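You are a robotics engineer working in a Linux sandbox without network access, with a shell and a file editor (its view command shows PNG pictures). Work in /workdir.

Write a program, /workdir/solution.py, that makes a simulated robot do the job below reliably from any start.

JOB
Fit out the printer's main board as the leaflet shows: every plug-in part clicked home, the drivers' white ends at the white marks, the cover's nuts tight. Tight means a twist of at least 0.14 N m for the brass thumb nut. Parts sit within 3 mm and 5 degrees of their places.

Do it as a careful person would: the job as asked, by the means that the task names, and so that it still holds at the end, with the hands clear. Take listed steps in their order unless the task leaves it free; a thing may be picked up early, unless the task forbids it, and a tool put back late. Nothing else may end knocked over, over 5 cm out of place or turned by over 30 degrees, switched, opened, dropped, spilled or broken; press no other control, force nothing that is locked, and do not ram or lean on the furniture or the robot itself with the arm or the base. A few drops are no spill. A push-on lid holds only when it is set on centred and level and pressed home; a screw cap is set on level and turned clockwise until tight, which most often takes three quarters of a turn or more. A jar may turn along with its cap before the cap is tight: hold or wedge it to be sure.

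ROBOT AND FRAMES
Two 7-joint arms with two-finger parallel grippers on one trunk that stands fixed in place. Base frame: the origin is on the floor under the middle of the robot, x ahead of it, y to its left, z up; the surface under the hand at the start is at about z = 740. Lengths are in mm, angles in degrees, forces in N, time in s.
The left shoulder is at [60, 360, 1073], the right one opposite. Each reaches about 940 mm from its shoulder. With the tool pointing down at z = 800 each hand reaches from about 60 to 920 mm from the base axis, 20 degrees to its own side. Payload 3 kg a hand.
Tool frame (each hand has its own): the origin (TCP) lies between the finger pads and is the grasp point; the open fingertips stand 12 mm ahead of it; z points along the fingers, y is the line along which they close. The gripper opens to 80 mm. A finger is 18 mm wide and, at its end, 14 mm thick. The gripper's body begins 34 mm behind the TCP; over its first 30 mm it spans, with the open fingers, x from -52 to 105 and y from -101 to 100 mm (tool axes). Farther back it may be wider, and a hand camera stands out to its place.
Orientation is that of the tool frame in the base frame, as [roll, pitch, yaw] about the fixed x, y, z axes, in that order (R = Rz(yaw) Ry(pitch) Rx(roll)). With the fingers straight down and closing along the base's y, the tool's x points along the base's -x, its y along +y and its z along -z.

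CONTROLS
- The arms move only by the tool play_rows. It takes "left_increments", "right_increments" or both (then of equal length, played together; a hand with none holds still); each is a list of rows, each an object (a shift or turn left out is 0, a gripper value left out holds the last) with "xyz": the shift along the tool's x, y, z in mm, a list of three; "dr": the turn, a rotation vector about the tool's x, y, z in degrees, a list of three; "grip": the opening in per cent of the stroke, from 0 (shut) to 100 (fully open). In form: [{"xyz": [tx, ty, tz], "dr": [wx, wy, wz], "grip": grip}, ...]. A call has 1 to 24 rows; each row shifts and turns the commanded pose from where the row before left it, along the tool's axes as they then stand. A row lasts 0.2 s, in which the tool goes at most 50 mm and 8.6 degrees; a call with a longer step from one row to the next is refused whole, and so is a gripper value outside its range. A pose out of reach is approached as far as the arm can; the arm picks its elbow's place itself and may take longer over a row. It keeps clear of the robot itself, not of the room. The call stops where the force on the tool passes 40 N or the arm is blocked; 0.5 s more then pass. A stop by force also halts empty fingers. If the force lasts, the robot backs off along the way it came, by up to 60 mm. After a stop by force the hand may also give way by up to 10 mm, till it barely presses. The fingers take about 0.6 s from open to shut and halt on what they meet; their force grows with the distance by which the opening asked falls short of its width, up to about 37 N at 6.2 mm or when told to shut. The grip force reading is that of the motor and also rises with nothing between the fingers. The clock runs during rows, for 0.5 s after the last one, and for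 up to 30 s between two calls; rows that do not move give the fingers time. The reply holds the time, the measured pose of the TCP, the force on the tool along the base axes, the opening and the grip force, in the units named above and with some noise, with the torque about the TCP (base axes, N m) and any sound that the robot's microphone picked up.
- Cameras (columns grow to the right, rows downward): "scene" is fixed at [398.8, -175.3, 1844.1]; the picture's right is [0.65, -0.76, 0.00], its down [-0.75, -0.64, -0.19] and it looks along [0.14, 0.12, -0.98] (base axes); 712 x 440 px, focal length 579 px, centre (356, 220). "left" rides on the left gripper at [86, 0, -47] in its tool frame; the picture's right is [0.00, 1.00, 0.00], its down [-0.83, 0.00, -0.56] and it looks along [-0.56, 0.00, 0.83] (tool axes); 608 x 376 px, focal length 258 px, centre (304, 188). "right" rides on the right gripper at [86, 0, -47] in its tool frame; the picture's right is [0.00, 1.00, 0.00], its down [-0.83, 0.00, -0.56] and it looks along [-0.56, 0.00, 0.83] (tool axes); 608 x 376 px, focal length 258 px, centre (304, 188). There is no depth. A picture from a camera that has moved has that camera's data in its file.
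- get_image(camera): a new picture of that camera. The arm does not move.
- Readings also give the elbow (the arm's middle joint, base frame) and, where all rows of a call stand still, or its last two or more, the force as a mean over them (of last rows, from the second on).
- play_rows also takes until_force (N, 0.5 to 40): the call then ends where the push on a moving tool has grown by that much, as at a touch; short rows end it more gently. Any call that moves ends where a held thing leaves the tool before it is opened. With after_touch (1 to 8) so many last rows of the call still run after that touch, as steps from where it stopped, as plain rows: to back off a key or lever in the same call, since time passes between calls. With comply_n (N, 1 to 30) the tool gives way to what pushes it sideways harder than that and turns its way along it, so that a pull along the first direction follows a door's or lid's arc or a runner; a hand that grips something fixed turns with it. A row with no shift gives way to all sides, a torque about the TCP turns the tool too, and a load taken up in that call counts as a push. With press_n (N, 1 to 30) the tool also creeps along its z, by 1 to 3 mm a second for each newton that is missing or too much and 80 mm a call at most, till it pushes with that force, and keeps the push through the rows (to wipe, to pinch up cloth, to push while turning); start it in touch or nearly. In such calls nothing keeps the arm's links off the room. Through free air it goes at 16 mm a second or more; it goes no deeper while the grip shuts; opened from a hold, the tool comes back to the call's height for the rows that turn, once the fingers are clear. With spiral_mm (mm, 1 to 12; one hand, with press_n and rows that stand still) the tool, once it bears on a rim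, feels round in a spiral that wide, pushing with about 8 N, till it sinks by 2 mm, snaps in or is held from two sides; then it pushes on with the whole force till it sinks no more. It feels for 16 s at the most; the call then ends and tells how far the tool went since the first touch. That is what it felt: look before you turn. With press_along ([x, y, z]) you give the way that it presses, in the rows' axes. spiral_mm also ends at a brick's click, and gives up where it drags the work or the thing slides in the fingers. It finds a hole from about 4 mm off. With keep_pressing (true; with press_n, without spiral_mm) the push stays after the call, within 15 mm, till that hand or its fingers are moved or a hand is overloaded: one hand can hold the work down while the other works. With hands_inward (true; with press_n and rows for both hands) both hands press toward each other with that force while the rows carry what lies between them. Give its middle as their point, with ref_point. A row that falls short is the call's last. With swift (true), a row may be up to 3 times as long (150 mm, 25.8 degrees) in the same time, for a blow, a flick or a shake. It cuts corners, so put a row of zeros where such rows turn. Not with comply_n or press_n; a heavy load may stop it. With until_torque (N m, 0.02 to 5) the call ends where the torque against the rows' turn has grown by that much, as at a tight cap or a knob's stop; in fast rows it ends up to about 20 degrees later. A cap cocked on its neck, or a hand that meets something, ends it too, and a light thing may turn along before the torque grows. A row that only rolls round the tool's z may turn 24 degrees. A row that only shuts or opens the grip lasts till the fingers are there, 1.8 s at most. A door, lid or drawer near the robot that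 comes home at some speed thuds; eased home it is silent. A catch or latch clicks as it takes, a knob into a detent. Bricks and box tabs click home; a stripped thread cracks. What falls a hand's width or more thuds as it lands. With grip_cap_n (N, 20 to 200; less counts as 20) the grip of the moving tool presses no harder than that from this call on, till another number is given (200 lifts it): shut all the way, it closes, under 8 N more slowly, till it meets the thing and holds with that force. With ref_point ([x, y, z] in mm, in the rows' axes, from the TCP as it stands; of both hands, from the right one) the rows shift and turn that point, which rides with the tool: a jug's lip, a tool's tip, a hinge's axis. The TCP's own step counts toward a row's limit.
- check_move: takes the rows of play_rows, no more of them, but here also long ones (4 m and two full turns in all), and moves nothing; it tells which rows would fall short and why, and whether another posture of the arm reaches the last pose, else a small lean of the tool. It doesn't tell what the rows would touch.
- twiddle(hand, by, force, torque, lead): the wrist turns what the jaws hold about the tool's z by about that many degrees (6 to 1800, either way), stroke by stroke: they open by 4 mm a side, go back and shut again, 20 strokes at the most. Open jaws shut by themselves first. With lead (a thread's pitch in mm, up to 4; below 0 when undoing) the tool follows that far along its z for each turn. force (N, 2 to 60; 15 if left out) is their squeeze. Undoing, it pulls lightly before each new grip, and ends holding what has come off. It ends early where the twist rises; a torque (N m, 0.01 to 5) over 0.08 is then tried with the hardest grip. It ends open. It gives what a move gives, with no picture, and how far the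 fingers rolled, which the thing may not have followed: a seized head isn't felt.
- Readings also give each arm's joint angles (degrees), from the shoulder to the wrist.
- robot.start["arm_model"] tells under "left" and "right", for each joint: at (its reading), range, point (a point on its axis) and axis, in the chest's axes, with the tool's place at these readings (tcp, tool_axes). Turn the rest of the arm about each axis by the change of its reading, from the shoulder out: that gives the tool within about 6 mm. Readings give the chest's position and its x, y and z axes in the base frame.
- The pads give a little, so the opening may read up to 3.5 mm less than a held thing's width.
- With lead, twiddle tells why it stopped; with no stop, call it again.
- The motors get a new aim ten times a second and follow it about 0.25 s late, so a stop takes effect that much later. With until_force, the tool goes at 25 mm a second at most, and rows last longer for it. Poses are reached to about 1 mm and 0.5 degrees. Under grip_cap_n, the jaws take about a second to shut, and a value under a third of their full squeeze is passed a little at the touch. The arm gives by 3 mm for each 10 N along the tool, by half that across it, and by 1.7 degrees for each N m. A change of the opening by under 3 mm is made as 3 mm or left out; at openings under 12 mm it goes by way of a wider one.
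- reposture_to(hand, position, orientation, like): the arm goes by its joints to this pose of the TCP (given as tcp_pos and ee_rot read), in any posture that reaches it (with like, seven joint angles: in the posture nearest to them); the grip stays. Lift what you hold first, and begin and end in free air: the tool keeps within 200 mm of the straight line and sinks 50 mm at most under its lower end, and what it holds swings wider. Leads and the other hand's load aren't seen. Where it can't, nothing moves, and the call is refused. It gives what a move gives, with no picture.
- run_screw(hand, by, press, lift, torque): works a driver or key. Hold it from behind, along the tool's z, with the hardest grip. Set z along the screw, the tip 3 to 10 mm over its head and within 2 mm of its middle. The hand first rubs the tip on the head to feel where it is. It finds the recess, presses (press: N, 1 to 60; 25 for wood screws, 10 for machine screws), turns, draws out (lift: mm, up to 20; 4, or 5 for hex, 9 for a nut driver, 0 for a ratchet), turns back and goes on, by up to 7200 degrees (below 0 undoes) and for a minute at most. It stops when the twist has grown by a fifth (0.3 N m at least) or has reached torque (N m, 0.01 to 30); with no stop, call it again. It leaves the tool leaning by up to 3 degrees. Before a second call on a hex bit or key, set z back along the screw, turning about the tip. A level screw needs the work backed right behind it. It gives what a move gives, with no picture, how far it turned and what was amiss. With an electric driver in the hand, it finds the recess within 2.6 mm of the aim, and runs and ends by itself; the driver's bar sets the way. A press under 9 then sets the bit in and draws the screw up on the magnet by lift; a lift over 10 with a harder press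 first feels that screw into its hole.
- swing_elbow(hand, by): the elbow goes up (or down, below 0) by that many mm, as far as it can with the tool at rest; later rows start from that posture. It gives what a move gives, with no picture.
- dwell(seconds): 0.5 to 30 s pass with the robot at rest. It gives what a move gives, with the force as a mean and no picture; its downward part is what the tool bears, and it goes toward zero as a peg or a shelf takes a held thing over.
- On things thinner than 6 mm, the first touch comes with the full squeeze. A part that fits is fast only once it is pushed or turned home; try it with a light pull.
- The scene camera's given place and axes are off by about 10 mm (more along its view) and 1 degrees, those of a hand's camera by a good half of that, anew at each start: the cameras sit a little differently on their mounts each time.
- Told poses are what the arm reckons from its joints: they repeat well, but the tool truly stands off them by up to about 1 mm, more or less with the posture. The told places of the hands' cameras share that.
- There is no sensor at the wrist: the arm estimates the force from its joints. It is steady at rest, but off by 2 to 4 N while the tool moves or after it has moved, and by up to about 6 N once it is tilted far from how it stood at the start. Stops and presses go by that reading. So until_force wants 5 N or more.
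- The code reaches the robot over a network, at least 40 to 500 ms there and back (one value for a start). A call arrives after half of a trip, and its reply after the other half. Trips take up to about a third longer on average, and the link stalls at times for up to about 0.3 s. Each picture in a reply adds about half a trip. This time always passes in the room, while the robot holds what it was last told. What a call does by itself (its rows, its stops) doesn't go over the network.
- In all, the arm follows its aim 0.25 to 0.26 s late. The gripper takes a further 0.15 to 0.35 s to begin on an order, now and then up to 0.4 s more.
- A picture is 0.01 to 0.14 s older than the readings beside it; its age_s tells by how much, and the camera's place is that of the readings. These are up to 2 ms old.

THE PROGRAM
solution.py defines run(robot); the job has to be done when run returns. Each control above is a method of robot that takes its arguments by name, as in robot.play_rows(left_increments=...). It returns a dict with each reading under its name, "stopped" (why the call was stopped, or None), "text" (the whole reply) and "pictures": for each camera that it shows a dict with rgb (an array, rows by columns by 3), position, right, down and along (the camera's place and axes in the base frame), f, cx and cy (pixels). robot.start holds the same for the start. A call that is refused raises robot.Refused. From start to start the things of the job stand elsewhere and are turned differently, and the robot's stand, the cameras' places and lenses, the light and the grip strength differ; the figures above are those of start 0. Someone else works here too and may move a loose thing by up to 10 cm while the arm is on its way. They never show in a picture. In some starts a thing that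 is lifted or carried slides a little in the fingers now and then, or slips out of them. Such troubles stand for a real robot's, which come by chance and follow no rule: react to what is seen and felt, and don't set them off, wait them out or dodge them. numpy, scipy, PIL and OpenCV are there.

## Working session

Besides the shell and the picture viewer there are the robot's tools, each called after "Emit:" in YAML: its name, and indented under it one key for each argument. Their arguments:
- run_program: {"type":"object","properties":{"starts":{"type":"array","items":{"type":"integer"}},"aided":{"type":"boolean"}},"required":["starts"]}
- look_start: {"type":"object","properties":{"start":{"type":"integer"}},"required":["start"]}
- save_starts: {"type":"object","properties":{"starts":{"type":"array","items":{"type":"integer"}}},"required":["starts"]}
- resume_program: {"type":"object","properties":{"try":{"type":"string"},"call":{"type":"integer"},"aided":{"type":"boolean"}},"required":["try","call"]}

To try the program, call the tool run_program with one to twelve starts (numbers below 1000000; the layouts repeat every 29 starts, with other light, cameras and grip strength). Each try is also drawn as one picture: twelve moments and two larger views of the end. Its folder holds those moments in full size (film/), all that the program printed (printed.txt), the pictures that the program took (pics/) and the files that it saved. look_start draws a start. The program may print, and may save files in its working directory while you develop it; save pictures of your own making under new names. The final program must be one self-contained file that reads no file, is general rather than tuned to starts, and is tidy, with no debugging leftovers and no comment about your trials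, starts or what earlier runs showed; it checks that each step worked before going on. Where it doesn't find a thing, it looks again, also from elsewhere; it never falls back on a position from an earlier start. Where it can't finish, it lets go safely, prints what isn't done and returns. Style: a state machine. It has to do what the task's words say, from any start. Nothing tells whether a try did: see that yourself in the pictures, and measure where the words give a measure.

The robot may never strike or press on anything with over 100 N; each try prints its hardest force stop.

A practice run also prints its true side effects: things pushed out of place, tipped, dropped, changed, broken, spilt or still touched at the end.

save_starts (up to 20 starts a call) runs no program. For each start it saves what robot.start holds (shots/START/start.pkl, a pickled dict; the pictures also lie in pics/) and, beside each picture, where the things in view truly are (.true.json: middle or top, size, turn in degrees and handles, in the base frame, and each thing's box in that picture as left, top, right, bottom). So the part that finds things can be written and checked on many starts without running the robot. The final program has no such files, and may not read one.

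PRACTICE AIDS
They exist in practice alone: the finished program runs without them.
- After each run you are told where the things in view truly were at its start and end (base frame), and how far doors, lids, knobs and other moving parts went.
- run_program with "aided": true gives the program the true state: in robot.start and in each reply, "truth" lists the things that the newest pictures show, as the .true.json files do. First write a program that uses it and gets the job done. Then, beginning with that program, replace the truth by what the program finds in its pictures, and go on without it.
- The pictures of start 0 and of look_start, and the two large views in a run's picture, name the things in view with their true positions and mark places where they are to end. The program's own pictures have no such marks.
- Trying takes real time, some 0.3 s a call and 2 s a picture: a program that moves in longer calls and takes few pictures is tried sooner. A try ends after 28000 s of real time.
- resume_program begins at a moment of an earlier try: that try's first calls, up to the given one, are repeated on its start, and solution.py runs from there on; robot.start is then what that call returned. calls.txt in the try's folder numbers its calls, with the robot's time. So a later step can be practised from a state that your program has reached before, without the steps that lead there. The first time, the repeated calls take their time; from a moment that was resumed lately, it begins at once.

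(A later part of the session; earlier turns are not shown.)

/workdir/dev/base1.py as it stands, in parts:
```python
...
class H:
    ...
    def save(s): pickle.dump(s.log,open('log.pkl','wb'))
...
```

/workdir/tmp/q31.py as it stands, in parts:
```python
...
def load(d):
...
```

View /workdir/runs/054_start323/pics/304_left.png

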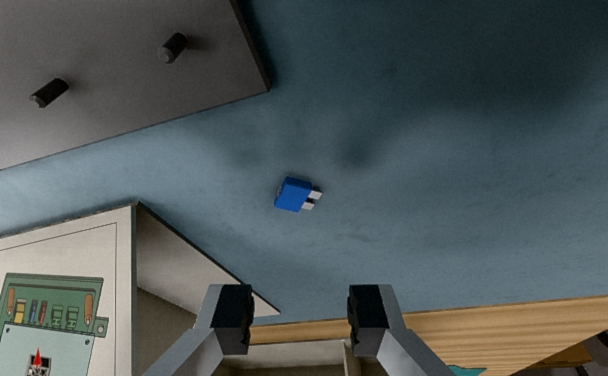

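```bash
cd /workdir; ls runs/054_start323/pics | sed -n '1,400p' | grep -v json | tail -40 | tr '\n' ' '; cat src/e_job.py
```

```text
342_left.png 344_left.png 346_left.png 348_left.png 350_left.png 355_right.png 357_right.png 359_right.png 365_left.png 367_left.png 369_left.png 371_left.png 373_left.png 375_left.png 381_right.png 383_right.png 385_right.png 387_right.png 392_left.png 394_left.png 396_left.png 399_left.png 401_left.png 403_left.png 408_right.png 410_right.png 412_right.png 414_right.png 420_left.png 422_left.png 424_left.png 426_left.png 428_left.png 430_left.png 435_right.png 437_right.png 439_right.png 442_right.png 447_left.png 449_left.png 

# ---------------------------------------------------------------------------------------------
# The job
# ---------------------------------------------------------------------------------------------

State = enum.Enum("State", """CALIBRATE SURVEY CHOOSE LOOK DRAG PICK HAND_OVER SET_DOWN AIM INSERT SCREW
                              CHECK PRESS_HOME SEARCH RECOVER FINISH END""")

# Sets of overview pictures: the camera's shift ahead and outward, its height and the hand's yaw outward.
OVERVIEWS = [(0, 0, 1060, 0), (40, -110, 990, -30), (-30, 70, 1010, 20), (-60, -150, 960, -70)]
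# Pictures of the board for calibration: the hand's yaw outward, its pitch and the camera's distance.
BOARD_VIEWS = [(45, 0, 190), (0, 0, 190), (0, 30, 200), (-45, 30, 190), (-45, -15, 170), (-70, 0, 150), (-90, 15, 170),
               (-90, -15, 170), (-135, 0, 190), (-165, 0, 190)]
MEETING = (470.0, 0.0, 900.0)
ABOVE = 45.0
PLUG_FORCE, LIGHT_FORCE = 25.0, 10.0
LIGHT_SQUEEZE, HARD_SQUEEZE = 15.0, 60.0
# A nut is run down till it is snug. The final torques are tried in turn, as a weak grip slips before the higher ones.
SNUG_TORQUE, FINAL_TORQUES = 0.1, (0.25, 0.25, 0.2, 0.18, 0.16, 0.15)
MOST_TRIES, MOST_SURVEYS, MOST_PUSHES = 30, 5, 2


class Job:
    """The state machine. One arm works at a time; each state's method returns the next state."""

    def __init__(self, robot):
        self.robot = robot
        readings = dict(robot.start)
        self.arms = [Arm(robot, side, readings) for side in ("left", "right")]
        self.arm = self.arms[1]
        self.world = self.planner = None
        self.part, self.views, self.plan = None, [], None    # the part in question, its close pictures, its plan
        self.load = None                                     # the held part, in the tool's frame
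        self.seat, self.place = None, None                   # where it is going, and its pose there on the board
        self.doubted = False                                 # whether the last pick was broken off over a picture
        self.tight = False                                   # whether the last nut took its torque
        self.to_press = []                                   # filled sockets whose part may stand high or askew
        self.pushes = 0                                      # how often the held part has failed to go in
        self.tries, self.surveys, self.looks = 0, 0, []      # since a part was last fitted

    def run(self):
        state = State.CALIBRATE
        while state is not State.END:
            try:
                state = getattr(self, state.name.lower())()
            except (self.robot.Refused, ValueError, cv2.error) as fault:
                print(f"{state.name} was broken off: {fault}")
                state = State.END if state is State.FINISH else State.RECOVER
        for step in filter(None, self.world.steps if self.world else STEPS):
            print(f"Not done: {len(step)} x {step[0].kind.name}")

    # ----- Helpers

    @property
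    def seats(self):
        """The empty seats of the leaflet's current step."""
        return next(filter(None, self.world.steps), [])

    @property
    def holding(self):
        return self.arm.gap > 2.5 and not self.arm.said("left the tool")

    def follow_route(self, goal, opening):
        way = self.planner.route(self.arm, goal, self.load) if self.planner else [goal]
        return self.arm.move(*way, opening=opening)

    def travel(self, goal, opening=None):
        """Takes the working hand to a pose and tells whether it got there. An ill-placed arm is straightened."""
        if self.arm.wound_up and not self.load and apart(self.arm.aim[:3, 3], goal[:3, 3]) > 150:
            self.park()
        arrived = self.follow_route(goal, opening)
        if self.arm.cramped and not self.arm.reply["stopped"]:
            self.park()
            arrived = self.follow_route(goal, opening)
        return arrived

    def park(self):
        if self.follow_route(self.arm.from_shoulder(UPRIGHT_AT), None if self.load else STROKE) or self.arm.cramped:
            self.arm.straighten()

    def use(self, arm):
        """Parks the working arm if another is to work, and goes by that arm's reckoning of the board."""
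        if arm is not self.arm:
            self.park()
        self.arm = arm
        if self.world:
            self.world.board = arm.board

    def release(self):
        self.arm.grip(self.arm.gap + RELEASE + 1.0)
        self.arm.rise(ABOVE)
        self.load = None

    def overviews(self):
        """Pictures of the whole table from both hands, from other places than the last time."""
        ahead, outward, height, yaw = OVERVIEWS[self.surveys % len(OVERVIEWS)]
        self.surveys += 1
        views = []
        for arm in self.arms:
            self.use(arm)
            for x, y in ((430, 360), (630, 360), (630, 90), (430, 90)):
                sight = hand_pose((0, 0, 0), yaw * arm.outward, 18)
                tool = shift(*((x + ahead, (y + outward) * arm.outward, height) - (sight @ arm.mount)[:3, 3])) @ sight
                if arm.slack(tool) > 0:
                    self.travel(tool, STROKE)
                    views.append(arm.look())
        return views

    def board_views(self, board):
        """Close pictures of the board from many sides, with the fingers at two openings."""
        arm, views = self.arm, []
        points = self.planner.world.obstacles(board[:3, 3], [])
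        for yaw, pitch, distance in BOARD_VIEWS:
            tool = arm.viewpoint(apply(board, (-10, 0, 0)), yaw * arm.outward, pitch, distance)
            clear = tool[2, 3] > board[2, 3] + 69 and room(tool, hand_boxes(STROKE, 0), points, (0,)) > 6
            if clear and arm.slack(tool) > 0:
                self.travel(tool, (STROKE, 30.0)[len(views) % 2])
                views.append(arm.look())
        return views

    def looks_at(self, part):
        """How many close looks have been taken where a part is."""
        return sum(apart(point, part.centre) < 25 for point in self.looks)

    def close_views(self, part):
        views = []
        for tool in self.planner.viewpoints(self.arm, part, self.looks_at(part)) or ():
            self.travel(tool, STROKE)
            views.append(self.arm.look())
        self.looks.append(part.centre)
        return views

    def comes_free(self):
        """Lifts what is gripped a little and tells whether it is loose. What has popped out is pressed back."""
        free = self.arm.move(shift(z=12.0) @ self.arm.aim, step=1.0, until_force=25) or not self.holding
        if self.arm.said("pop"):
            self.arm.press(PLUG_FORCE, -self.arm.tool[2, :3])
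            return False
        return free

    def suspect(self, seat):
        """Notes that a part may have fallen into a seat, so that it gets a close look."""
        self.world.parts.append(Part(seat.kind, self.world.board @ seat.place))

    def tool_over_seat(self, height):
        """The tool pose that has the held part at a height over its seat."""
        return squared(self.world.board @ shift(z=height) @ self.place @ inverse(self.load.place))

    def height_over_seat(self):
        return (inverse(self.world.board) @ self.arm.tool @ self.load.place)[2, 3] - self.place[2, 3]

    # ----- States

    def calibrate(self):
        """Finds the board, corrects both cameras and finds everything else. If need be, it looks from elsewhere."""
        if self.surveys >= MOST_SURVEYS:
            return State.FINISH
        views = self.overviews()
        for arm in self.arms:
            own_views = [view for view in views if view.arm is arm]
            calibrate_colours(arm, own_views)
            calibrate_on_pads(arm, own_views)
        board = find_board(views)
        rough = None if board is None else World.around(board, views)
        if not rough:
            return State.CALIBRATE
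        self.planner = Planner(rough, self.arms)
        for arm in reversed(self.arms):
            self.use(arm)
            arm.board, fit = calibrate_on_board(arm, self.board_views(board), board)
            if fit < 0.45:
                return State.CALIBRATE
        self.world = World.around(self.arm.board, views)
        if not self.world:
            return State.CALIBRATE
        self.planner.world = self.world
        self.world.survey(views)
        return State.CHOOSE

    def survey(self):
        if self.surveys >= MOST_SURVEYS:
            return State.FINISH
        self.part, self.planner.misses = None, []
        self.world.survey(self.overviews())
        seat = self.seats[self.surveys % len(self.seats)]
        if len(self.world.loose(seat.kind)) < len(self.seats):
            self.suspect(seat)
        return State.CHOOSE

    def choose(self):
        """Decides on the next part and its way. It is picked only right after a close look by the same hand."""
        if self.to_press and not self.world.strays():
            return State.PRESS_HOME
        self.tries += 1
        if not self.seats or self.tries > MOST_TRIES:
            return State.FINISH
        kind = self.seats[0].kind
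        known = self.world.loose(kind)
        if len(known) < len(self.seats) and not self.surveys:
            return State.SURVEY
        self.plan = self.planner.choose(self.seats, self.part, self.arm, self.part and self.looks_at(self.part) > 2)
        if self.plan and self.plan.part is self.part and self.plan.grasp.arm is self.arm:
            return State.PICK if isinstance(self.plan.grasp, Grasp) else State.DRAG
        if self.plan:
            self.part = self.plan.part
            self.use(self.plan.grasp.arm)
            return State.LOOK
        alike = [part for part in self.world.parts if part.kind.colour == kind.colour and not part.fit]
        if not alike:
            return State.SURVEY
        self.part = min(alike, key=lambda part: (part.kind is not kind, part.share))
        self.use(min(self.arms, key=lambda arm: apart(arm.shoulder, self.part.centre)))
        return State.LOOK

    def look(self):
        """Takes two close pictures of a part and its surroundings."""
        world, expected = self.world, self.part
        if not self.planner.viewpoints(self.arm, expected):
            self.use(self.planner.other(self.arm))
        self.part, self.views = None, self.close_views(expected)
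        if not self.views:
            return State.SURVEY
        world.take_in(self.views, expected.centre)
        self.part = world.find_again(expected, self.views)
        return State.CHOOSE

    def drag(self):
        """Sets the shut fingertips on a part and draws it into the open, or beside it and tips it over."""
        arm, touch, pull = self.plan.grasp
        if self.travel(shift(z=ABOVE) @ touch, 0.0) and arm.reach(shift(z=6.0) @ touch):
            arm.lower(8.0, 6)
            if self.plan.way is Way.TIPPED:
                arm.move(shift(*pull) @ arm.aim, step=2.0, until_force=LIGHT_FORCE)
            else:
                arm.press(LIGHT_FORCE, UP)
                arm.move(shift(*pull) @ arm.aim, step=2.0, press_n=LIGHT_FORCE)
        arm.rise(ABOVE)
        self.planner.misses.append(touch)
        self.part = self.part.moved(shift(*pull / 2))
        return State.LOOK

    def pick(self):
        """Makes sure from just above that the part is still there, grips it and lifts it."""
        arm, part, grasp = self.arm, self.part, self.plan.grasp
        if not self.travel(shift(z=ABOVE) @ grasp.tool, grasp.opening):
            return State.LOOK
        view, arm.snapped = arm.look(), False
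        self.doubted = not self.doubted and share_of(part.kind.shape, part.place, [view]) < 0.15
        if self.doubted:
            return State.LOOK
        seen = settle(part, self.views + [view], self.world)
        change = seen.place @ inverse(part.place)
        tool = shift(*(seen.centre - part.centre)) @ turned(grasp.tool, rotation_vector(change)[2])
        tool = shift(z=max(0.0, self.world.table + 0.5 - lowest(tool, FINGER_BOXES[:1]))) @ tool
        drop = np.clip(seen.top + 4.0 - lowest(tool, FINGER_BOXES[:1]), 5.0, ABOVE)
        if arm.reach(shift(z=drop) @ tool):
            arm.lower(drop, 10)
        sunk = self.world.seat_under(seen, self.seats)
        if not sunk and self.world.over_board(seen.centre) and any(self.world.steps[:-1]):
            self.to_press += [seat for seat in self.world.plugged_in_near(seen.centre)
                              if not any(seat is other for other in self.to_press)]
        if arm.tool[2, 3] < tool[2, 3] + 2.5:
            anyhow = self.plan.way is Way.ASIDE and not sunk
            shut = arm.grip(0.0, gently=anyhow)
            held = inverse(arm.tool) @ change @ grasp.tool @ grasp.held
            least = max(part.kind.size.min() - 3.5, 2.5 if anyhow else 0.6 * grasp.width)
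            if (shut and least < arm.gap < grasp.width + 2.0
                    and (sunk or not self.world.over_board(part.centre) or self.comes_free())):
                self.world.parts.remove(part)
                self.part, self.load, self.pushes = None, gripped(part.kind, held), 0
                if sunk:
                    self.seat, self.place = sunk
                    return State.INSERT
                if self.holding:
                    arm.rise(ABOVE, step=15.0)
                onward = {Way.TO_SEAT: State.AIM, Way.TO_OTHER_HAND: State.HAND_OVER, Way.ASIDE: State.SET_DOWN}
                return onward[self.plan.way] if self.holding else State.SEARCH
            arm.grip(grasp.opening)
        self.planner.misses.append(grasp.tool)
        arm.rise(ABOVE)
        return State.LOOK

    def hand_over(self):
        """Offers the top of a part to the other hand, which looks at it and takes it."""
        giver, taker, kind = self.arm, self.planner.other(self.arm), self.load.kind
        hold = taker_hold(kind, self.load.place)
        spread_angle = np.degrees(np.arccos(np.clip((self.load.place @ hold)[2, 2], -1, 1)))
        meeting = hand_pose(MEETING + UP * max(0.0, spread_angle - 100.0), -90.0 * giver.outward, -spread_angle / 2)
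        arrived = self.travel(meeting)
        if not (arrived and self.holding):
            return State.SET_DOWN if self.holding else State.SEARCH
        offered = Part(kind, taker.board @ inverse(giver.board) @ giver.tool @ self.load.place)
        width, views = giver.gap + 1.0, []
        for backs in ((140.0, 60.0), (25.0,)):
            arrived = arrived and taker.move(*(squared(offered.place @ hold @ shift(z=-back)) for back in backs),
                                             opening=width + 12.0)
            views.append(taker.look())
            offered = find_offered(offered, views, giver)
        goal = squared(offered.place @ hold)
        taken = False
        if arrived and offered.share > 0.2 and taker.reach(goal @ shift(z=-14.0)):
            taker.move(taker.aim @ shift(z=14.0), until_force=8)
            taken = taker.grip(0.0) and width - 7.0 < taker.gap < width + 3.0
        if taken:
            self.load = gripped(kind, inverse(taker.tool) @ offered.place)
        keeper, leaver = (taker, giver) if taken else (giver, taker)
        leaver.grip(width + 12.0)
        leaver.move(leaver.aim @ shift(z=-25.0), leaver.aim @ shift(z=-140.0), step=30.0)
        self.arm, load, self.load = leaver, self.load, None
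        self.use(keeper)
        self.load = load
        return State.SEARCH if not self.holding else State.AIM if taken else State.SET_DOWN

    def set_down(self):
        """Puts the held part down at a free spot. If it touches early at two spots, it has slid in the fingers."""
        arm, load = self.arm, self.load
        for leeway in (8.0, ABOVE, ABOVE):
            spot = self.planner.spot(arm, load, self.seats)
            if spot is None:
                return State.FINISH
            arrived = self.travel(shift(z=ABOVE) @ spot) and self.holding
            if arrived:
                arm.lower(ABOVE, 7)
            if not self.holding:
                return State.SEARCH
            self.world.parts.append(Part(load.kind, spot @ load.place).on_floor(self.world.table))
            if arrived and arm.tool[2, 3] < spot[2, 3] + leeway:
                self.release()
                return State.CHOOSE
        return State.FINISH

    def aim(self):
        """Brings the held part over its seat, sees how it sits in the hand and lowers it till it touches."""
        arm, kind = self.arm, self.load.kind
        self.tries += 1
        fitting = ready_to_fit(kind, self.load.place) and self.planner.fitting(arm, kind, self.load.place, self.seats)
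        if not fitting or self.tries > MOST_TRIES:
            return State.SET_DOWN
        self.seat, self.place = fitting
        self.world.board = arm.board
        arrived = self.travel(self.tool_over_seat(self.seat.entry + 14.0))
        if not (arrived and self.holding):
            return State.SET_DOWN if self.holding else State.SEARCH
        view, arm.snapped = arm.look(), False
        self.load = find_in_hand(self.load, view)
        self.world.board = find_board_again(self.world, view, self.load)
        if not ready_to_fit(kind, self.load.place):
            return State.SET_DOWN
        if arm.reach(self.tool_over_seat(self.seat.entry + 3.5), until_force=8):
            arm.move(shift(z=-self.seat.entry - 6.0) @ arm.aim, step=3.0, until_force=7)
        if self.holding and self.height_over_seat() > self.seat.entry + 4.0:
            self.suspect(self.seat)
            return State.SET_DOWN
        return State.INSERT if self.holding else State.SEARCH

    def insert(self):
        """Pushes the held part into its socket or on to its post, feeling for it if need be."""
        arm, kind = self.arm, self.load.kind
        force, down = PLUG_FORCE if kind in PLUG_INS else LIGHT_FORCE, -self.load.place[:3, 2]
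        caught = False

        def home():
            return caught if kind is NUT else arm.snapped if kind in PLUG_INS else self.height_over_seat() < 4.0

        if kind in PLUG_INS or kind is not NUT and not home():
            arm.press(force, down)
        if self.holding and not home():
            caught = arm.feel(force, down)
        if self.holding and kind in PLUG_INS and home() and arm.reply["stopped"]:
            arm.press(LIGHT_FORCE, down)
        if self.holding and not home() and arm.move(shift(z=30.0) @ arm.tool, until_force=20):
            self.pushes += 1
            if self.pushes < MOST_PUSHES:
                return State.AIM
            self.suspect(self.seat)
            return State.SET_DOWN
        return State.SEARCH if not self.holding else State.SCREW if kind is NUT else State.CHECK

    def screw(self):
        """Runs a nut down its post with a light grip and tightens it with the hardest."""
        arm, over_post = self.arm, apply(self.world.board @ self.place, (0, 0, NUT.hold + 1.0))

        def twist(angle, squeeze, torque):
            rose = arm.twiddle(angle, squeeze, torque)
            arm.reach(hand_pose(over_post, yaw_of(arm.tool)))
            return rose

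        self.load = None
        for _ in range(4):
            if twist(800, LIGHT_SQUEEZE, SNUG_TORQUE):
                break
        self.tight = any(twist(300, HARD_SQUEEZE, torque) for torque in FINAL_TORQUES)
        arm.rise(ABOVE)
        arm.unwind()
        return State.CHECK

    def check(self):
        """Lets go of a fitted part and sees whether it sits in its place, in doubt from further sides."""
        kind, seated = self.seat.kind, self.world.board @ self.place

        def in_place(part):
            return part.share > 0.2 and part.fit > 0.2 and abs(part.place[2, 3] - seated[2, 3]) < 2.5

        if self.load:
            self.release()
        self.views = [self.arm.look()]
        part = find_fitted(kind, seated, self.views)
        if not in_place(part):
            self.views += self.close_views(part)
            part = find_fitted(kind, seated, self.views)
        self.world.board = self.arm.board
        if in_place(part):
            if kind is NUT and not self.tight:
                print("Not done: a nut is on its post, but not known to be tight")
            if kind in PLUG_INS:
                self.to_press.append(self.seat)
            self.world.add_fitted(self.seat, self.place)
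            self.tries, self.surveys, self.looks, self.planner.misses = 0, 0, [], []
            return State.CHOOSE
        self.part = part
        if part.share > 0.4 and part.fit > 0.3:
            self.world.parts.append(part)
            return State.CHOOSE
        return State.LOOK

    def press_home(self):
        """Pushes flat on a plug-in part, which can click in askew or be lifted when one next to it is picked up."""
        arm, touch = self.planner.pressing(self.to_press.pop(), self.arm)
        self.use(arm)
        if self.travel(shift(z=15.0) @ touch, 0.0) and arm.reach(shift(z=8.0) @ touch):
            arm.lower(10.0, 7)
            arm.press(PLUG_FORCE, UP)
        arm.rise(ABOVE)
        self.part = None
        return State.CHOOSE

    def search(self):
        """Looks for a part that has left the fingers, first where that happened."""
        print(f"The {self.load.kind.name} has left the fingers; looking for it")
        lost = Part(self.load.kind, self.arm.tool @ self.load.place)
        self.part, self.load, self.surveys = lost.on_floor(self.world.floor_at(lost.centre)), None, 0
        return State.LOOK

    def recover(self):
        """Goes on after a state was broken off."""
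        self.tries, self.part = self.tries + 2, None
        for arm in self.arms:
            arm.aim = arm.tool
        if self.tries > MOST_TRIES:
            return State.FINISH
        return State.SET_DOWN if self.load else State.CHOOSE if self.world else State.CALIBRATE

    def finish(self):
        """Puts down what is still held and takes both hands out of the way."""
        if self.load:
            self.arm.move(at_height(self.arm.aim, self.world.table + FINGERTIP), until_force=7)
            self.release()
        self.park()
        return State.END


def run(robot):
    Job(robot).run()
```

```bash
cd /workdir; cat src/d_plan.py; wc -l src/*
```

```text
# ---------------------------------------------------------------------------------------------
# Planning: where the hand has room, and how a part gets to its seat
# ---------------------------------------------------------------------------------------------

FINGERTIP, PAD_END = 12.3, 10.4
DRAG_LENGTH, TIP_LENGTH, POOR_GRASP = 28.0, 15.0, 14.0
LEAST_ROOM = 1.0
CLEAR_HEIGHT, WRIST_HEIGHT = 95.0, 150.0
# The wrist is a round bar along its hinge. It has to clear a box round the board's posts and cover.
WRIST_SPAN, WRIST_RADIUS, POSTS_BOX = 80.0, 64.0, (57.0, 82.0, 64.0)
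RELEASE = 7.0
SIDE_GAPS = (6.0, 4.0, 2.5, 1.6)
# What is tried to find room: the hand's turns aside for a look, its pitches and its shifts along the pads for a grasp.
SWINGS = (0, -60, 60, -30, 30, -90, 90)
PITCHES = (0, 14, -14, 27, -27, 40, -40)
SLIDES = (0, 2, -2, 4, -4, 6, -6, 8, -8, 11, -11, 15, -15)
# Boxes round a finger (y from its pad) and round the rest of the hand (y from its middle), low and high corner.
FINGER_BOXES = np.array([[(-9.2, 0, -5), (9.2, 14.3, FINGERTIP)], [(-10, 0, -14), (10, 21, -5)],
                         [(-11, 4, -34), (11, 27, -14)]])
BODY_BOXES = np.array([[(-23, 0, -103), (23, 105, -32)], [(-55, 0, -83), (0, 20, -40)], [(0, 0, -95), (111, 20, -42)],
                       [(-55, 0, -160), (55, 105, -100)], [(-70, 0, -270), (70, 70, -150)]], float)

# A grasp: the tool's pose, the opening on the way there, the width of the part and its pose in the tool's frame.
Grasp = namedtuple("Grasp", "arm tool opening width held")
# A stroke: the tool's pose with the shut fingers on top of a part or beside it, and the shift that moves the part.
Stroke = namedtuple("Stroke", "arm tool pull")
# A plan: a grasp that takes a part to its seat, to the other hand or to a free spot; or a stroke.
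Plan = namedtuple("Plan", "part grasp way cost")
Way = enum.Enum("Way", "TO_SEAT TO_OTHER_HAND ASIDE DRAGGED TIPPED")


def cheapest(plans):
    return min(filter(None, plans), key=lambda plan: plan.cost, default=None)


def hand_boxes(opening, width):
    """The boxes of a hand whose fingers close from an opening to a width."""
    return np.concatenate([FINGER_BOXES + [(0, width / 2, 0), (0, opening / 2, 0)], BODY_BOXES])


def room(tool, boxes, points, rises=(0, 7, 16, 30, 50)):
    """The least distance from points to the hand, at a pose and straight above it."""
    least = 20.0
    for rise in rises:
        local = apply(inverse(shift(z=rise) @ tool), points)
        local[:, 1] = abs(local[:, 1])
        for low, high in boxes:
            near = local[((local > low - least) & (local < high + least)).all(1)]
            if len(near):
                least = min(least, np.linalg.norm(np.maximum(np.maximum(low - near, near - high), 0), axis=1).min())
        if least < LEAST_ROOM:
            break
    return least


def lowest(tool, boxes):
    """The height of the lowest corner of boxes that ride with the tool."""
    return tool[2, 3] + (boxes * tool[2, :3]).min(1).sum(1).min()


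def pinched_area(kind, held, width):
    """The area of a pad that meets a part, or zero if the pads would pass over much of its width."""
    points = apply(held, kind.shape.points)
    points = points[(abs(points[:, 0]) < 9.0) & (points[:, 2] < PAD_END)]
    if len(points) < 3 or np.ptp(points[:, 1]) < 0.6 * width:
        return 0.0
    return cv2.contourArea(cv2.convexHull(points[:, ::2].astype(np.float32)))


def taker_hold(kind, held):
    """The pose, in a part's frame, of the hand that takes it by its top from one that holds it by its foot."""
    turns = [shift(z=kind.split + FINGERTIP + 1.0) @ turn(x=180) @ turn(z=angle) for angle in range(0, 360, 90)]
    spin = turn(z=heading(held[1, :2]) - 90.0) if not kind.period else np.eye(4)
    return min((spin @ option for option in turns), key=lambda option: option[:3, 1] @ held[1, :3])


def ready_to_fit(kind, held):
    """Whether a part that is held in a given way can go to its seat like that."""
    square = kind is COVER or not kind.period or abs(held[1, 1]) > 0.9
    grip = apply(held, (0, 0, kind.hold))
    return square and held[2, 2] < -0.99 and (abs(grip[::2]) < ((2.5, 3.0) if kind is NUT else (4.5, 6.5))).all()


class Planner:
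    def __init__(self, world, arms):
        self.world, self.arms = world, arms
        self.misses = []        # the tool poses of grasps that failed

    def other(self, arm):
        return next(other for other in self.arms if other is not arm)

    def has_missed(self, tool):
        return any((abs(tool - miss) < (0.15, 0.15, 0.15, 2.5)).all() for miss in self.misses)

    def leeway(self, arm, tool):
        """How far a low pose and the way up from it lie within reach, with the wrist above all on the table."""
        wrist, hinge, _, _ = arm.posture(tool)
        bar = apply(inverse(self.world.board), wrist + np.outer((-WRIST_SPAN, 0, WRIST_SPAN), hinge))
        space = min(np.linalg.norm(np.maximum(abs(bar) - POSTS_BOX, 0), axis=1).min() - WRIST_RADIUS,
                    wrist[2] - self.world.table - WRIST_HEIGHT)
        return min(arm.slack(tool), arm.slack(shift(z=70) @ tool), 3 * space)

    def route(self, arm, goal, load):
        """Poses that lead to a goal over all that is on the table, clear of the leaflet and within reach."""
        boxes = hand_boxes(STROKE, 0)
        if load:
            corners = apply(load.place, load.kind.shape.corners)
            boxes = np.concatenate([boxes, [(corners.min(0), corners.max(0))]])
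        start, end = (shift(z=max(0.0, self.world.table + CLEAR_HEIGHT - lowest(tool, boxes))) @ tool
                      for tool in (arm.aim, goal))
        leaflet = apply(self.world.leaflet, LEAFLET.points)

        def margin(tool):
            return min(arm.slack(tool) + 15.0, room(tool, boxes, leaflet, (0,)), 15.0)

        def drawn_in(tool, radius):
            inward = (arm.shoulder - tool[:3, 3]) * (1, 1, 0)
            return shift(*unit(inward) * max(0.0, np.linalg.norm(inward) - radius)) @ tool

        routes, enough = [], min(margin(start), margin(end)) - 0.5
        for radius in (1000, 760, 700, 640, 580, 520, 460):
            way = [start, drawn_in(start, radius), drawn_in(end, radius), end]
            tools = itertools.chain(*(arm.stations(one, other, 30.0) for one, other in zip(way, way[1:])))
            routes.append((min(map(margin, tools)), way + [goal]))
            if routes[-1][0] >= enough:
                break
        return max(routes, key=lambda route: route[0])[1]

    def viewpoints(self, arm, part, attempt=0):
        """Two poses side by side that show a part well to a hand's camera, from a new side at each attempt; or None."""
        world, best = self.world, (np.inf, None)
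        foot = np.r_[part.centre[:2], world.table]
        points, boxes = world.obstacles(foot, []), hand_boxes(STROKE, 0)
        corners = apply(inverse(world.board) @ part.place, part.kind.rough.corners[::2]) + UP
        height = 150 if part.kind is COVER else 108 + world.floor_at(foot) - world.table
        best_swing, best_beyond = SWINGS[attempt % len(SWINGS)], -45 if part.kind is COVER else 30
        for swing, pitch, beyond in itertools.product(SWINGS, (0, -20), (30, -5, -45, -90)):
            yaw = heading(foot - arm.shoulder) + swing
            tools = [hand_pose(apply(hand_pose(foot, yaw), (-beyond, side, -height)), yaw, pitch) for side in (-55, 55)]
            cost = abs(swing - best_swing) / 90 - pitch / 20 + abs(beyond - best_beyond) / 100
            if cost < best[0] and min(arm.slack(tool) for tool in tools) > 0:
                eyes = [(inverse(world.board) @ tool @ arm.mount)[:3, 3] for tool in tools]
                cost += 3 * sum(1 - world.assembly.open_to(corners, eye).mean() for eye in eyes)
                if cost < best[0] and min(room(tool, boxes, points, (0,)) for tool in tools) > 8:
                    best = (cost, tools)
        return best[1] and sorted(best[1], key=lambda tool: apart(tool[:3, 3], arm.aim[:3, 3]))

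    def fitting(self, arm, kind, held, seats):
        """A seat for a part that is held in a given way and the part's pose on the board, or None."""
        turns = [turn(z=angle) for angle in range(0, 360, kind.period or 15)]
        options = []
        for seat, spin in itertools.product(seats, turns):
            tool = arm.board @ seat.place @ spin @ inverse(held)
            slack = self.leeway(arm, tool)
            over_board = -unit(seat.place[:2, 3]) @ (inverse(arm.board) @ tool)[:2, 0] * (not kind.period)
            if slack > 0:
                cost = -min(slack, 90) / 60 - over_board - arm.outward * seat.place[1, 3] / 200
                options.append((cost, seat, spin, tool))
        width = kind.size[:2] @ abs(held[1, :2]) if kind.period else kind.size[1]
        points = self.world.obstacles(arm.board[:3, 3], [])
        for _, seat, spin, tool in sorted(options, key=lambda option: option[0]):
            if room(tool, hand_boxes(width + RELEASE, width), points, (0, 15)) > LEAST_ROOM:
                return seat, seat.place @ spin
        return None

    def pressing(self, seat, working):
        """An arm, best the working one, and its tool pose with the shut fingers on top of a fitted part."""
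        touch = seat.place @ shift(z=seat.kind.size[2] + FINGERTIP)
        options = [(arm, squared(arm.board @ touch @ turn(z=angle) @ turn(y=180)))
                   for arm in self.arms for angle in (0, 180)]
        return max(options, key=lambda option: min(self.leeway(*option), 40.0 if option[0] is working else 20.0))

    def grasp(self, arm, part, stance, tool, width, points):
        """The grasp at a tool pose, opened as far as there is room, with that room; or None."""
        if self.leeway(arm, tool) < 0 or lowest(tool, BODY_BOXES) < self.world.table:
            return None
        if self.has_missed(tool) or room(tool, BODY_BOXES, apply(stance, part.kind.rough.points), (0,)) < LEAST_ROOM:
            return None
        for side in SIDE_GAPS:
            space = room(tool, hand_boxes(width + 2 * side, width), points)
            if space > max(LEAST_ROOM, 0.6 * side):
                return Grasp(arm, tool, width + 2 * side, width, inverse(tool) @ stance), min(space, side)
        return None

    @staticmethod
    def top_grasps(part):
        """The stances, tool poses and widths that hold a standing part: as for fitting or, inverted, by its foot."""
        kind = part.kind
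        hold = shift(z=kind.hold) @ turn(y=180) if part.upright else shift(z=kind.split - 1.0 - FINGERTIP)
        angles = (0, 90) if kind is COVER else (0, 180) if kind is DRIVER else (0,)
        for stance, angle in itertools.product(part.stances(), angles):
            yield stance, squared(stance @ turn(z=angle) @ hold), kind.size[0 if angle % 180 else 1]

    @staticmethod
    def side_grasps(part):
        """The stances, tool poses and widths that hold a lying part by its foot, with the camera on that side."""
        for stance in part.stances():
            point = apply(stance, (0, 0, part.kind.split - 10.0))
            height = max(part.bottom + 0.6, part.centre[2] - 6.0) + FINGERTIP
            tool = hand_pose((*point[:2], height), heading(stance[:3, 2]))
            yield stance, tool, part.kind.size @ abs(tool[:3, 1] @ stance[:3, :3])

    def tipping(self, fuse, points, arms):
        """The plan that tips a fuse on to its side if there is room, or None. On its end, it can't be passed on."""
        for arm, sign, yaw in itertools.product(arms, (1, -1), (0, 180)):
            pull = TIP_LENGTH * sign * unit(fuse.place[:3, 0] * (1, 1, 0))
            tool = hand_pose((*(fuse.centre - pull)[:2], fuse.top + FINGERTIP - 3.0), heading(pull) + yaw)
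            way = [shift(*share * pull) @ tool for share in (0, 1, 2)]
            if (not self.has_missed(tool) and min(self.leeway(arm, stop) for stop in way[:2]) > 0
                    and min(room(stop, hand_boxes(0, 0), points) for stop in way) > 14.0):
                return Plan(fuse, Stroke(arm, tool, pull), Way.TIPPED, POOR_GRASP)
        return None

    def onward(self, part, seats, arms):
        """The best plan that takes a part on without first moving it to a free spot, or None.

        A hand that can't reach the seat takes a part over only to stand it up, which a fuse won't do.
        """
        level, lean = part.levelled()
        if lean > 3.0 or part.kind is not seats[0].kind:
            return None
        points, plans = self.world.obstacles(part.centre, [part]), []
        if part.kind in FUSES and abs(level.place[2, 1]) > 0.5:
            return self.tipping(part, points, arms)
        options = list(self.side_grasps(level) if abs(level.place[2, 2]) < 0.5 else self.top_grasps(level))
        for arm in arms:
            fitter, way = (arm, Way.TO_SEAT) if part.upright else (self.other(arm), Way.TO_OTHER_HAND)
            known = {}
            for stance, tool, width in sorted(options, key=lambda option: -min(arm.slack(option[1]), 90)):
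                grasp, space = self.grasp(arm, part, stance, tool, width, points) or (None, 0)
                if not grasp:
                    continue
                held = grasp.held if part.upright else inverse(taker_hold(part.kind, grasp.held))
                key = tuple(np.round(held[1, :3]))
                if key not in known:
                    known[key] = self.fitting(fitter, part.kind, held, seats)
                if known[key] or not part.upright and part.kind not in FUSES:
                    cost = 6 - space + apart(arm.shoulder, part.centre) / 300 + 3 * (not known[key])
                    plans.append(Plan(part, grasp, way, cost))
                    if space >= 6:
                        break
        return cheapest(plans)

    def closings(self, part):
        """The yaws along which the fingers may close on a part, with their costs."""
        costs = {}
        for askew, stance, axis, sign in itertools.product((0, 22, -22), part.stances(), range(3), (1, -1)):
            if abs(stance[2, axis]) < 0.6:
                yaw = (heading(sign * stance[:3, axis]) - 90 + askew) % 360
                costs.setdefault(yaw // 15, (yaw, abs(askew) / 3 + 4 * abs(stance[2, axis])))
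        along_rows = [(heading(self.world.board[:3, 0]) + angle, 8.0) for angle in range(0, 360, 90)]
        return list(costs.values()) + along_rows * bool(self.world.over_board(part.centre))

    def any_grasps(self, part, points, arms):
        """Every way of picking a part up with its cost, the plainest first."""
        kind, middle = part.kind, apply(part.place, (0, 0, part.kind.size[2] / 2))
        low = part.bottom + (max(kind.hold - 15.0, 2.0) if part.upright else 0.6)
        heights = {max(low, part.centre[2] - 7.0): 0.0, max(low, part.centre[2] - 4.0) + 1.5: 2.0}
        if kind.period:
            heights[max(low, part.centre[2]) + 2.5] = 5.0
        near = points[np.linalg.norm(points - middle, axis=1) < 55]
        options = [(cost + abs(pitch) / 15 + abs(slide) / 4 + heights[height], yaw, pitch, slide, height)
                   for yaw, cost in self.closings(part) for pitch in PITCHES for slide in SLIDES for height in heights]
        for cost, yaw, pitch, slide, height in sorted(options):
            length, width, _ = np.ptp(apply(turn(z=-yaw) @ part.place, kind.solid), axis=0)
            if abs(slide) > length / 2 + 2:
                continue
            tool = hand_pose(apply(hand_pose(middle, yaw), (slide, 0, 0)), yaw, pitch) @ shift(z=-5.0)
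            tool = shift(z=height - lowest(tool, FINGER_BOXES[:1])) @ tool
            if room(tool, hand_boxes(width + 2 * SIDE_GAPS[-1], width)[:2], near, (0,)) < LEAST_ROOM:
                continue
            area = pinched_area(kind, inverse(tool) @ part.place, width)
            for arm in arms if area > 8.0 else ():
                grasp, space = self.grasp(arm, part, part.place, tool, width, points) or (None, 0)
                if grasp:
                    yield grasp, cost + 6 - space + 30 / area + apart(arm.shoulder, middle) / 300

    def strokes(self, part, arms):
        """The strokes that draw a part away from what it lies against, the one that frees it most first."""
        points = self.world.obstacles(part.centre, [part])
        solid = apply(part.place, part.kind.rough.points)
        walls = KDTree(points[points[:, 2] > part.bottom + 1.0])
        pulls = []
        for angle in range(0, 360, 15):
            pull = DRAG_LENGTH * turn(z=angle)[:3, 0]
            gaps = [min(walls.query(solid + share * pull)[0].min(), 20.0) for share in np.linspace(0, 1, 9)]
            if min(gaps[1:]) > np.clip(0.9 * gaps[0], 1.0, 1.8) and gaps[-1] > gaps[0] + 3.0:
                pulls.append((gaps[-1] + gaps[2], angle, pull))
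        offsets = sorted(itertools.product((0, -4, 4, -7, 7), (0, -5, 5, -9, 9, -12, 12)), key=np.linalg.norm)
        for _, angle, pull in sorted(pulls, key=lambda option: -option[0]):
            for offset, yaw in itertools.product(offsets, range(0, 360, 45)):
                tool = hand_pose((*part.centre[:2], part.top + FINGERTIP), angle + yaw) @ shift(*offset)
                way = [shift(*share * pull) @ tool for share in (0.0, 0.3, 0.6, 1.0)]
                if not self.has_missed(tool) and all(room(stop, hand_boxes(0, 0), points) > LEAST_ROOM for stop in way):
                    yield from (Stroke(arm, tool, pull) for arm in arms
                                if min(self.leeway(arm, stop) for stop in way[::3]) > 0)

    def aside(self, part, arms):
        """The best plan that moves a part into the open, or None. It is dragged if grasps are poor or have failed."""
        grasps = itertools.islice(self.any_grasps(part, self.world.obstacles(part.centre, [part]), arms), 12)
        plan = cheapest(Plan(part, grasp, Way.ASIDE, cost) for grasp, cost in grasps)
        misses = sum(apart(miss[:3, 3], part.centre) < 25 for miss in self.misses)
        if not plan or part.top < part.bottom + 18.0 and (plan.cost > POOR_GRASP or misses % 3 == 2):
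            stroke = next(self.strokes(part, arms), None)
            if stroke:
                return Plan(part, stroke, Way.DRAGGED, POOR_GRASP + apart(stroke.arm.shoulder, part.centre) / 300)
        return plan

    def can_be_picked(self, part, points):
        return next(self.any_grasps(part, points, self.arms), None) is not None

    def in_the_way(self, parts):
        """The loose parts that keep the hand from one of the given ones."""
        return [other for part in parts for other in self.world.parts
                if other is not part and apart(other.centre, part.centre) < 130
                and self.can_be_picked(part, self.world.obstacles(part.centre, [part, other]))]

    def shut_in_by(self, seat):
        """The loose parts that the hand could not get at once a seat is filled."""
        fitted = apply(self.world.board @ seat.place, seat.kind.rough.points)
        return [part for part in self.world.parts
                if part.kind is not seat.kind and apart(part.centre, fitted.mean(0)) < 220
                and not self.can_be_picked(part, np.r_[self.world.obstacles(part.centre, [part]), fitted])]

    def choose(self, seats, seen, arm, insist):
        """The next move towards filling some seats, or None.

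        Among equals, a part that an arm has just seen comes first; if insisted on, it does so with any grasp.
        """
        def onward(part, arms):
            return self.onward(part, seats, arms)

        def choices():
            yield self.world.strays(), onward
            yield self.world.strays(), self.aside
            yield self.shut_in_by(seats[0]) if seats[0].kind is COVER else [], self.aside
            yield self.world.loose(seats[0].kind), onward
            yield self.world.loose(seats[0].kind), self.aside
            yield self.in_the_way(self.world.loose(seats[0].kind)), self.aside

        for parts, planning in choices():
            plan = seen in parts and (planning(seen, [arm]) or insist and self.aside(seen, [arm]))
            plan = plan or cheapest(planning(part, self.arms) for part in parts)
            if plan:
                return plan
        return None

    def spot(self, arm, load, seats):
        """The tool pose that sets a held part down in the open, best such that it can go on from there; or None."""
        world, fallback = self.world, None
        pitch = min(range(-40, 46), key=lambda pitch: abs(pitch) / 50
                    + Part(load.kind, hand_pose((0, 0, 0), 0, pitch) @ load.place).levelled()[1])
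        boxes = hand_boxes(arm.gap + 12, arm.gap)
        need = 150 if load.kind is COVER else 50
        sites = itertools.product(world.board[0, 3] - np.arange(130, 330, 35),
                                  world.board[1, 3] + np.arange(-350, 400, 50))
        for site in sorted(sites, key=lambda site: apart(site, (480, 0)))[:70]:
            points = world.obstacles(np.array(site), [])
            if site[0] < 330 or np.linalg.norm(points[:, :2] - site, axis=1).min(initial=np.inf) < need:
                continue
            for yaw in sorted(range(0, 360, 20), key=lambda yaw: abs(wrap(yaw - yaw_of(arm.aim)))):
                tool = hand_pose((*site, 0), yaw, pitch)
                low = min(Part(load.kind, tool @ load.place).bottom, lowest(tool, boxes) - 0.3)
                tool = shift(z=world.table + 0.3 - low) @ tool
                if self.leeway(arm, tool) < 10 or room(tool, boxes, points) < 5:
                    continue
                fallback = tool if fallback is None else fallback
                part = Part(load.kind, tool @ load.place).on_floor(world.table)
                if not seats or load.kind is not seats[0].kind or self.onward(part, seats, self.arms):
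                    return tool
        return fallback
    92 src/a_base.py
   383 src/b1_vision.py
   115 src/b2_models.py
   372 src/b3_scene.py
   163 src/b4_world.py
   191 src/c_arm.py
   373 src/d_plan.py
   464 src/e_job.py
  2153 total
```

```bash
cd /workdir; python - <<'E'
import json, glob
from PIL import Image
import numpy as np
fs=['300_left','302_left','304_left','314_left','316_left','318_left']
ims=[]
for f in fs:
    try:
        im=Image.open(f'runs/054_start323/pics/{f}.png').convert('RGB'); ims.append(im)
        j=json.load(open(f'runs/054_start323/pics/{f}.json'))
        print(f,{k:(np.round(v,2).tolist() if not isinstance(v,(str,dict)) else v) for k,v in j.items()})
    except Exception as e: print(f,e)
W=Image.new('RGB',(608*2,376*3))
for i,im in enumerate(ims): W.paste(im,((i%2)*608,(i//2)*376))
W.save('tmp/a.png')
E
ls runs/054_start323/pics | grep -E '^(29|30|31|32)' | grep png | tr '\n' ' '; cat src/c_arm.py
```

```text
300_left {'position': [758.0, 398.9, 896.2], 'right': [0.03, 1.0, -0.0], 'down': [0.83, -0.02, 0.56], 'along': [0.56, -0.02, -0.83], 'f': 257.6, 'cx': 304.0, 'cy': 188.0, 'age_s': 0.08}
302_left {'position': [755.0, 288.0, 895.8], 'right': [0.03, 1.0, 0.0], 'down': [0.83, -0.02, 0.56], 'along': [0.56, -0.01, -0.83], 'f': 257.6, 'cx': 304.0, 'cy': 188.0, 'age_s': 0.08}
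304_left {'position': [796.0, 370.1, 827.1], 'right': [0.3, 0.96, 0.0], 'down': [0.64, -0.2, 0.75], 'along': [0.71, -0.22, -0.67], 'f': 257.6, 'cx': 304.0, 'cy': 188.0, 'age_s': 0.08}
314_left {'position': [747.8, 388.6, 895.2], 'right': [0.04, 1.0, 0.0], 'down': [0.83, -0.03, 0.56], 'along': [0.56, -0.02, -0.83], 'f': 257.6, 'cx': 304.0, 'cy': 188.0, 'age_s': 0.07}
316_left {'position': [743.3, 278.7, 895.3], 'right': [0.04, 1.0, 0.0], 'down': [0.83, -0.03, 0.56], 'along': [0.56, -0.02, -0.83], 'f': 257.6, 'cx': 304.0, 'cy': 188.0, 'age_s': 0.1}
318_left {'position': [432.2, 359.2, 1061.2], 'right': [0.0, 1.0, 0.0], 'down': [0.96, -0.0, 0.28], 'along': [0.28, 0.0, -0.96], 'f': 257.6, 'cx': 304.0, 'cy': 188.0, 'age_s': 0.07}
300_left.png 302_left.png 304_left.png 314_left.png 316_left.png 318_left.png 320_left.png 322_left.png 324_left.png 

# ---------------------------------------------------------------------------------------------
# The arms
# ---------------------------------------------------------------------------------------------

STROKE = 80.0
UPPER_ARM, FOREARM, WRIST_OFFSET, HAND_LENGTH = 326.6, 392.8, 88.0, 210.4
FOREARM_CRANK = np.radians(12.1)
ROLL_MIDDLE, ROLL_RANGE = -45.0, 164.0
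THREAD_PITCH = 0.8
# From the shoulder, ahead, outward and up: where the upper arm stands upright, and where the hand rests.
UPRIGHT_AT, REST_AT = (460.0, 110.0, -120.0), (560.0, 140.0, -120.0)
REST_JOINTS = [-15.0, 15.0, 0.0, 120.0, 0.0, 45.0, -15.0]


def grip_row(opening):
    return {"grip": float(np.clip(100.0 * opening / STROKE, 0, 100))}


class Arm:
    """One arm with its gripper and camera. It keeps track of the pose that it was last told."""

    def __init__(self, robot, side, reply):
        self.robot, self.side = robot, side
        self.reply = reply      # the newest readings, which both arms share
        self.outward = 1.0 if side == "left" else -1.0
        self.aim = self.tool
        self.shoulder = np.array(robot.start["arm_model"][side]["point"][0]) + robot.start["chest position"]
        picture = robot.start["pictures"][side]
        axes = Rotation.from_matrix(np.array([picture["right"], picture["down"], picture["along"]]).T)
        self.mount = self.told_mount = inverse(self.tool) @ pose(axes.as_matrix(), picture["position"])
        self.balance = 1.0      # the gains that take the cast out of its camera's colours
        self.board = None       # the board's pose as this arm reckons it
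        self.snapped = False    # whether something was heard to click home

    @property
    def tool(self):
        rotation = Rotation.from_euler("xyz", self.reply[self.side + "_ee_rot"], degrees=True)
        return pose(rotation.as_matrix(), self.reply[self.side + "_tcp_pos"])

    @property
    def gap(self):
        return self.reply[self.side + "_finger_gap"]

    @property
    def joints(self):
        return np.array(self.reply[self.side + "_joint angles"])

    @property
    def wound_up(self):
        """Whether the shoulder has turned far from its plain posture."""
        return abs(self.joints[2]) > 65.0

    @property
    def cramped(self):
        """Whether a joint is at or near its stop."""
        return abs(self.joints[[0, 2, 4]]).max() > 145.0 or self.said("out of reach")

    def said(self, words):
        return words in self.reply["text"]

    def from_shoulder(self, offset):
        return hand_pose(self.shoulder + np.multiply(offset, (1.0, self.outward, 1.0)))

    def posture(self, tool):
        """The wrist's place, its hinge, its bend and its roll, with the elbow up."""
        along = tool[:3, 2]
        hinge = unit(np.cross(UP, tool[:3, 3] - self.shoulder))
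        for _ in range(3):
            offset = unit(np.cross(along, hinge))
            span = tool[:3, 3] - HAND_LENGTH * along - WRIST_OFFSET * offset - self.shoulder
            stretch = np.linalg.norm(span)
            cosine = np.clip((FOREARM ** 2 + stretch ** 2 - UPPER_ARM ** 2) / (2 * FOREARM * stretch), -1, 1)
            droop = np.arccos(cosine) - np.arcsin(span[2] / stretch) + FOREARM_CRANK
            forearm = unit(span * [1, 1, 0]) * np.cos(droop) - UP * np.sin(droop)
            hinge = np.cross(forearm, along) + 0.1 * hinge
            hinge = unit(hinge) * np.sign(hinge @ np.cross(UP, span))
        bend = np.degrees(np.arctan2(np.cross(forearm, along) @ hinge, forearm @ along))
        roll = np.degrees(np.arctan2(offset @ tool[:3, 1], -offset @ tool[:3, 0]))
        return self.shoulder + span, hinge, bend, wrap(-ROLL_MIDDLE * self.outward - roll)

    def slack(self, tool):
        """How far a pose lies within the arm's reach; below zero it is not to be used."""
        wrist, _, bend, roll = self.posture(tool)
        stretch = np.linalg.norm(wrist - self.shoulder)
        return min(708.0 - stretch, stretch - 235.0, 3 * (bend + 12.0), 3 * (ROLL_RANGE - 14.0 - abs(roll)))

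    def free_yaw(self, tool):
        """The tool's yaw, counted such that no way between two values passes the wrist's stop."""
        middle = heading(tool[:3, 3] - self.shoulder) + ROLL_MIDDLE * self.outward
        return middle + wrap(yaw_of(tool) - middle)

    def stations(self, start, goal, step):
        """The poses on the way to a goal, one for each row."""
        ends = [np.r_[tool[:3, 3], self.free_yaw(tool), pitch_of(tool), rotation_vector(inverse(squared(tool)) @ tool)]
                for tool in (start, goal)]
        way, swing, lean = (np.linalg.norm(values) for values in np.split(ends[1] - ends[0], (3, 5)))
        count = int(np.ceil(max(1, way / step, (swing + lean) / 7.0)))
        return [hand_pose(values[:3], *values[3:5]) @ turn(*values[5:]) for values in np.linspace(*ends, count + 1)[1:]]

    def play(self, rows, **options):
        """Plays rows and tells whether they all ran."""
        self.reply.update(self.robot.play_rows(**{self.side + "_increments": rows}, **options))
        for row in rows:
            self.aim = self.aim @ nudge([*row.get("xyz", (0, 0, 0)), *row.get("dr", (0, 0, 0))])
        self.snapped |= self.said("snap") or self.said("click")
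        done = not (self.reply["stopped"] or self.said("out of reach") or self.said("leant on"))
        if not done or "press_n" in options or np.linalg.norm(self.aim[:3, 3] - self.tool[:3, 3]) > 2.5:
            self.aim = self.tool
        return done

    def move(self, *goals, step=45.0, opening=None, **options):
        """Goes through the given poses, with a short rest at each, and takes an opening (mm) at the first."""
        rows, start = [], self.aim
        for goal in goals:
            stations = self.stations(start, goal, step)
            changes = [inverse(one) @ other for one, other in zip([start] + stations, stations)]
            if not rows or not np.allclose(start, goal, atol=1e-3):
                rows += [{"xyz": change[:3, 3].tolist(), "dr": rotation_vector(change).tolist()} for change in changes]
                rows.append({} if opening is None else grip_row(opening))
            start, opening = goal, None
        return all(self.play(rows[k:k + 24], **options) for k in range(0, len(rows), 24))

    def rise(self, height, step=25.0):
        return self.move(shift(z=height) @ self.aim, step=step)

    def lower(self, depth, force):
        """Goes straight down, the last bit slowly, till a touch at the most."""
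        down = -self.aim[2, :3]
        steps = [max(depth - 3.0, 0.0) / 2] * 2 + [min(depth, 3.0) / 4] * 4
        return self.play([{"xyz": (step * down).tolist()} for step in steps] + [{}], until_force=force)

    def reach(self, goal, **options):
        """Goes to a pose, and makes up for what the arm then misses it by."""
        done = self.move(goal, step=20.0, **options)
        for _ in range(2):
            miss = goal[:3, 3] - self.tool[:3, 3]
            if done and np.linalg.norm(miss) > 0.6:
                done = self.move(shift(*0.8 * miss) @ self.aim)
        return done

    def press(self, force, along, **options):
        """Pushes along a direction of the tool."""
        self.play([{}] * 6, press_n=force, press_along=along.tolist(), **options)

    def feel(self, force, along):
        """Pushes while feeling round in a spiral, and tells whether the held part is caught from the sides."""
        start = self.tool
        self.press(force, along, spiral_mm=4)
        if self.reply["stopped"]:
            return self.said("held from two sides")
        stayed = apart(start[:3, 3], self.tool[:3, 3]) < 0.5
        self.play([{}] * 5, comply_n=3)
        return stayed

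    def twiddle(self, angle, squeeze, torque):
        """Turns a nut between the fingers and tells whether the twist rose to a torque."""
        self.reply.update(self.robot.twiddle(hand=self.side, by=angle, force=squeeze, torque=torque, lead=THREAD_PITCH))
        self.aim = self.tool
        return self.said("rose to the torque")

    def unwind(self):
        """Rolls the wrist away from its stop."""
        roll = self.joints[6] - ROLL_MIDDLE
        count = int(max(0.0, abs(roll) - 100.0) / 20.0)
        if count:
            self.play([{"dr": [0.0, 0.0, float(20.0 * self.outward * np.sign(roll))]}] * count)

    def straighten(self):
        """From where the upper arm can stand upright: raises the elbow and goes to rest in the plain posture."""
        rest = self.from_shoulder(REST_AT)
        try:
            self.reply.update(self.robot.swing_elbow(hand=self.side, by=300))
            self.reply.update(self.robot.reposture_to(hand=self.side, position=rest[:3, 3].tolist(),
                                                      orientation=[180.0, 0.0, 180.0], like=REST_JOINTS))
        except self.robot.Refused:
            self.move(rest)
        self.aim = self.tool

    def grip(self, opening, gently=False):
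        """Opens or shuts the fingers and tells whether they got there. If a stop halts them, they are told again."""
        return any(self.play([grip_row(opening)], grip_cap_n=20 if gently else 200) for _ in range(2))

    def look(self):
        return View(self, self.robot.get_image(camera=self.side)["pictures"][self.side])

    def viewpoint(self, target, yaw, pitch, distance):
        """The tool pose that has a point in the middle of the picture, at a given distance."""
        sight = hand_pose((0, 0, 0), yaw, pitch) @ self.mount
        return hand_pose(np.asarray(target) - sight[:3, 3] - distance * sight[:3, 2], yaw, pitch)
```

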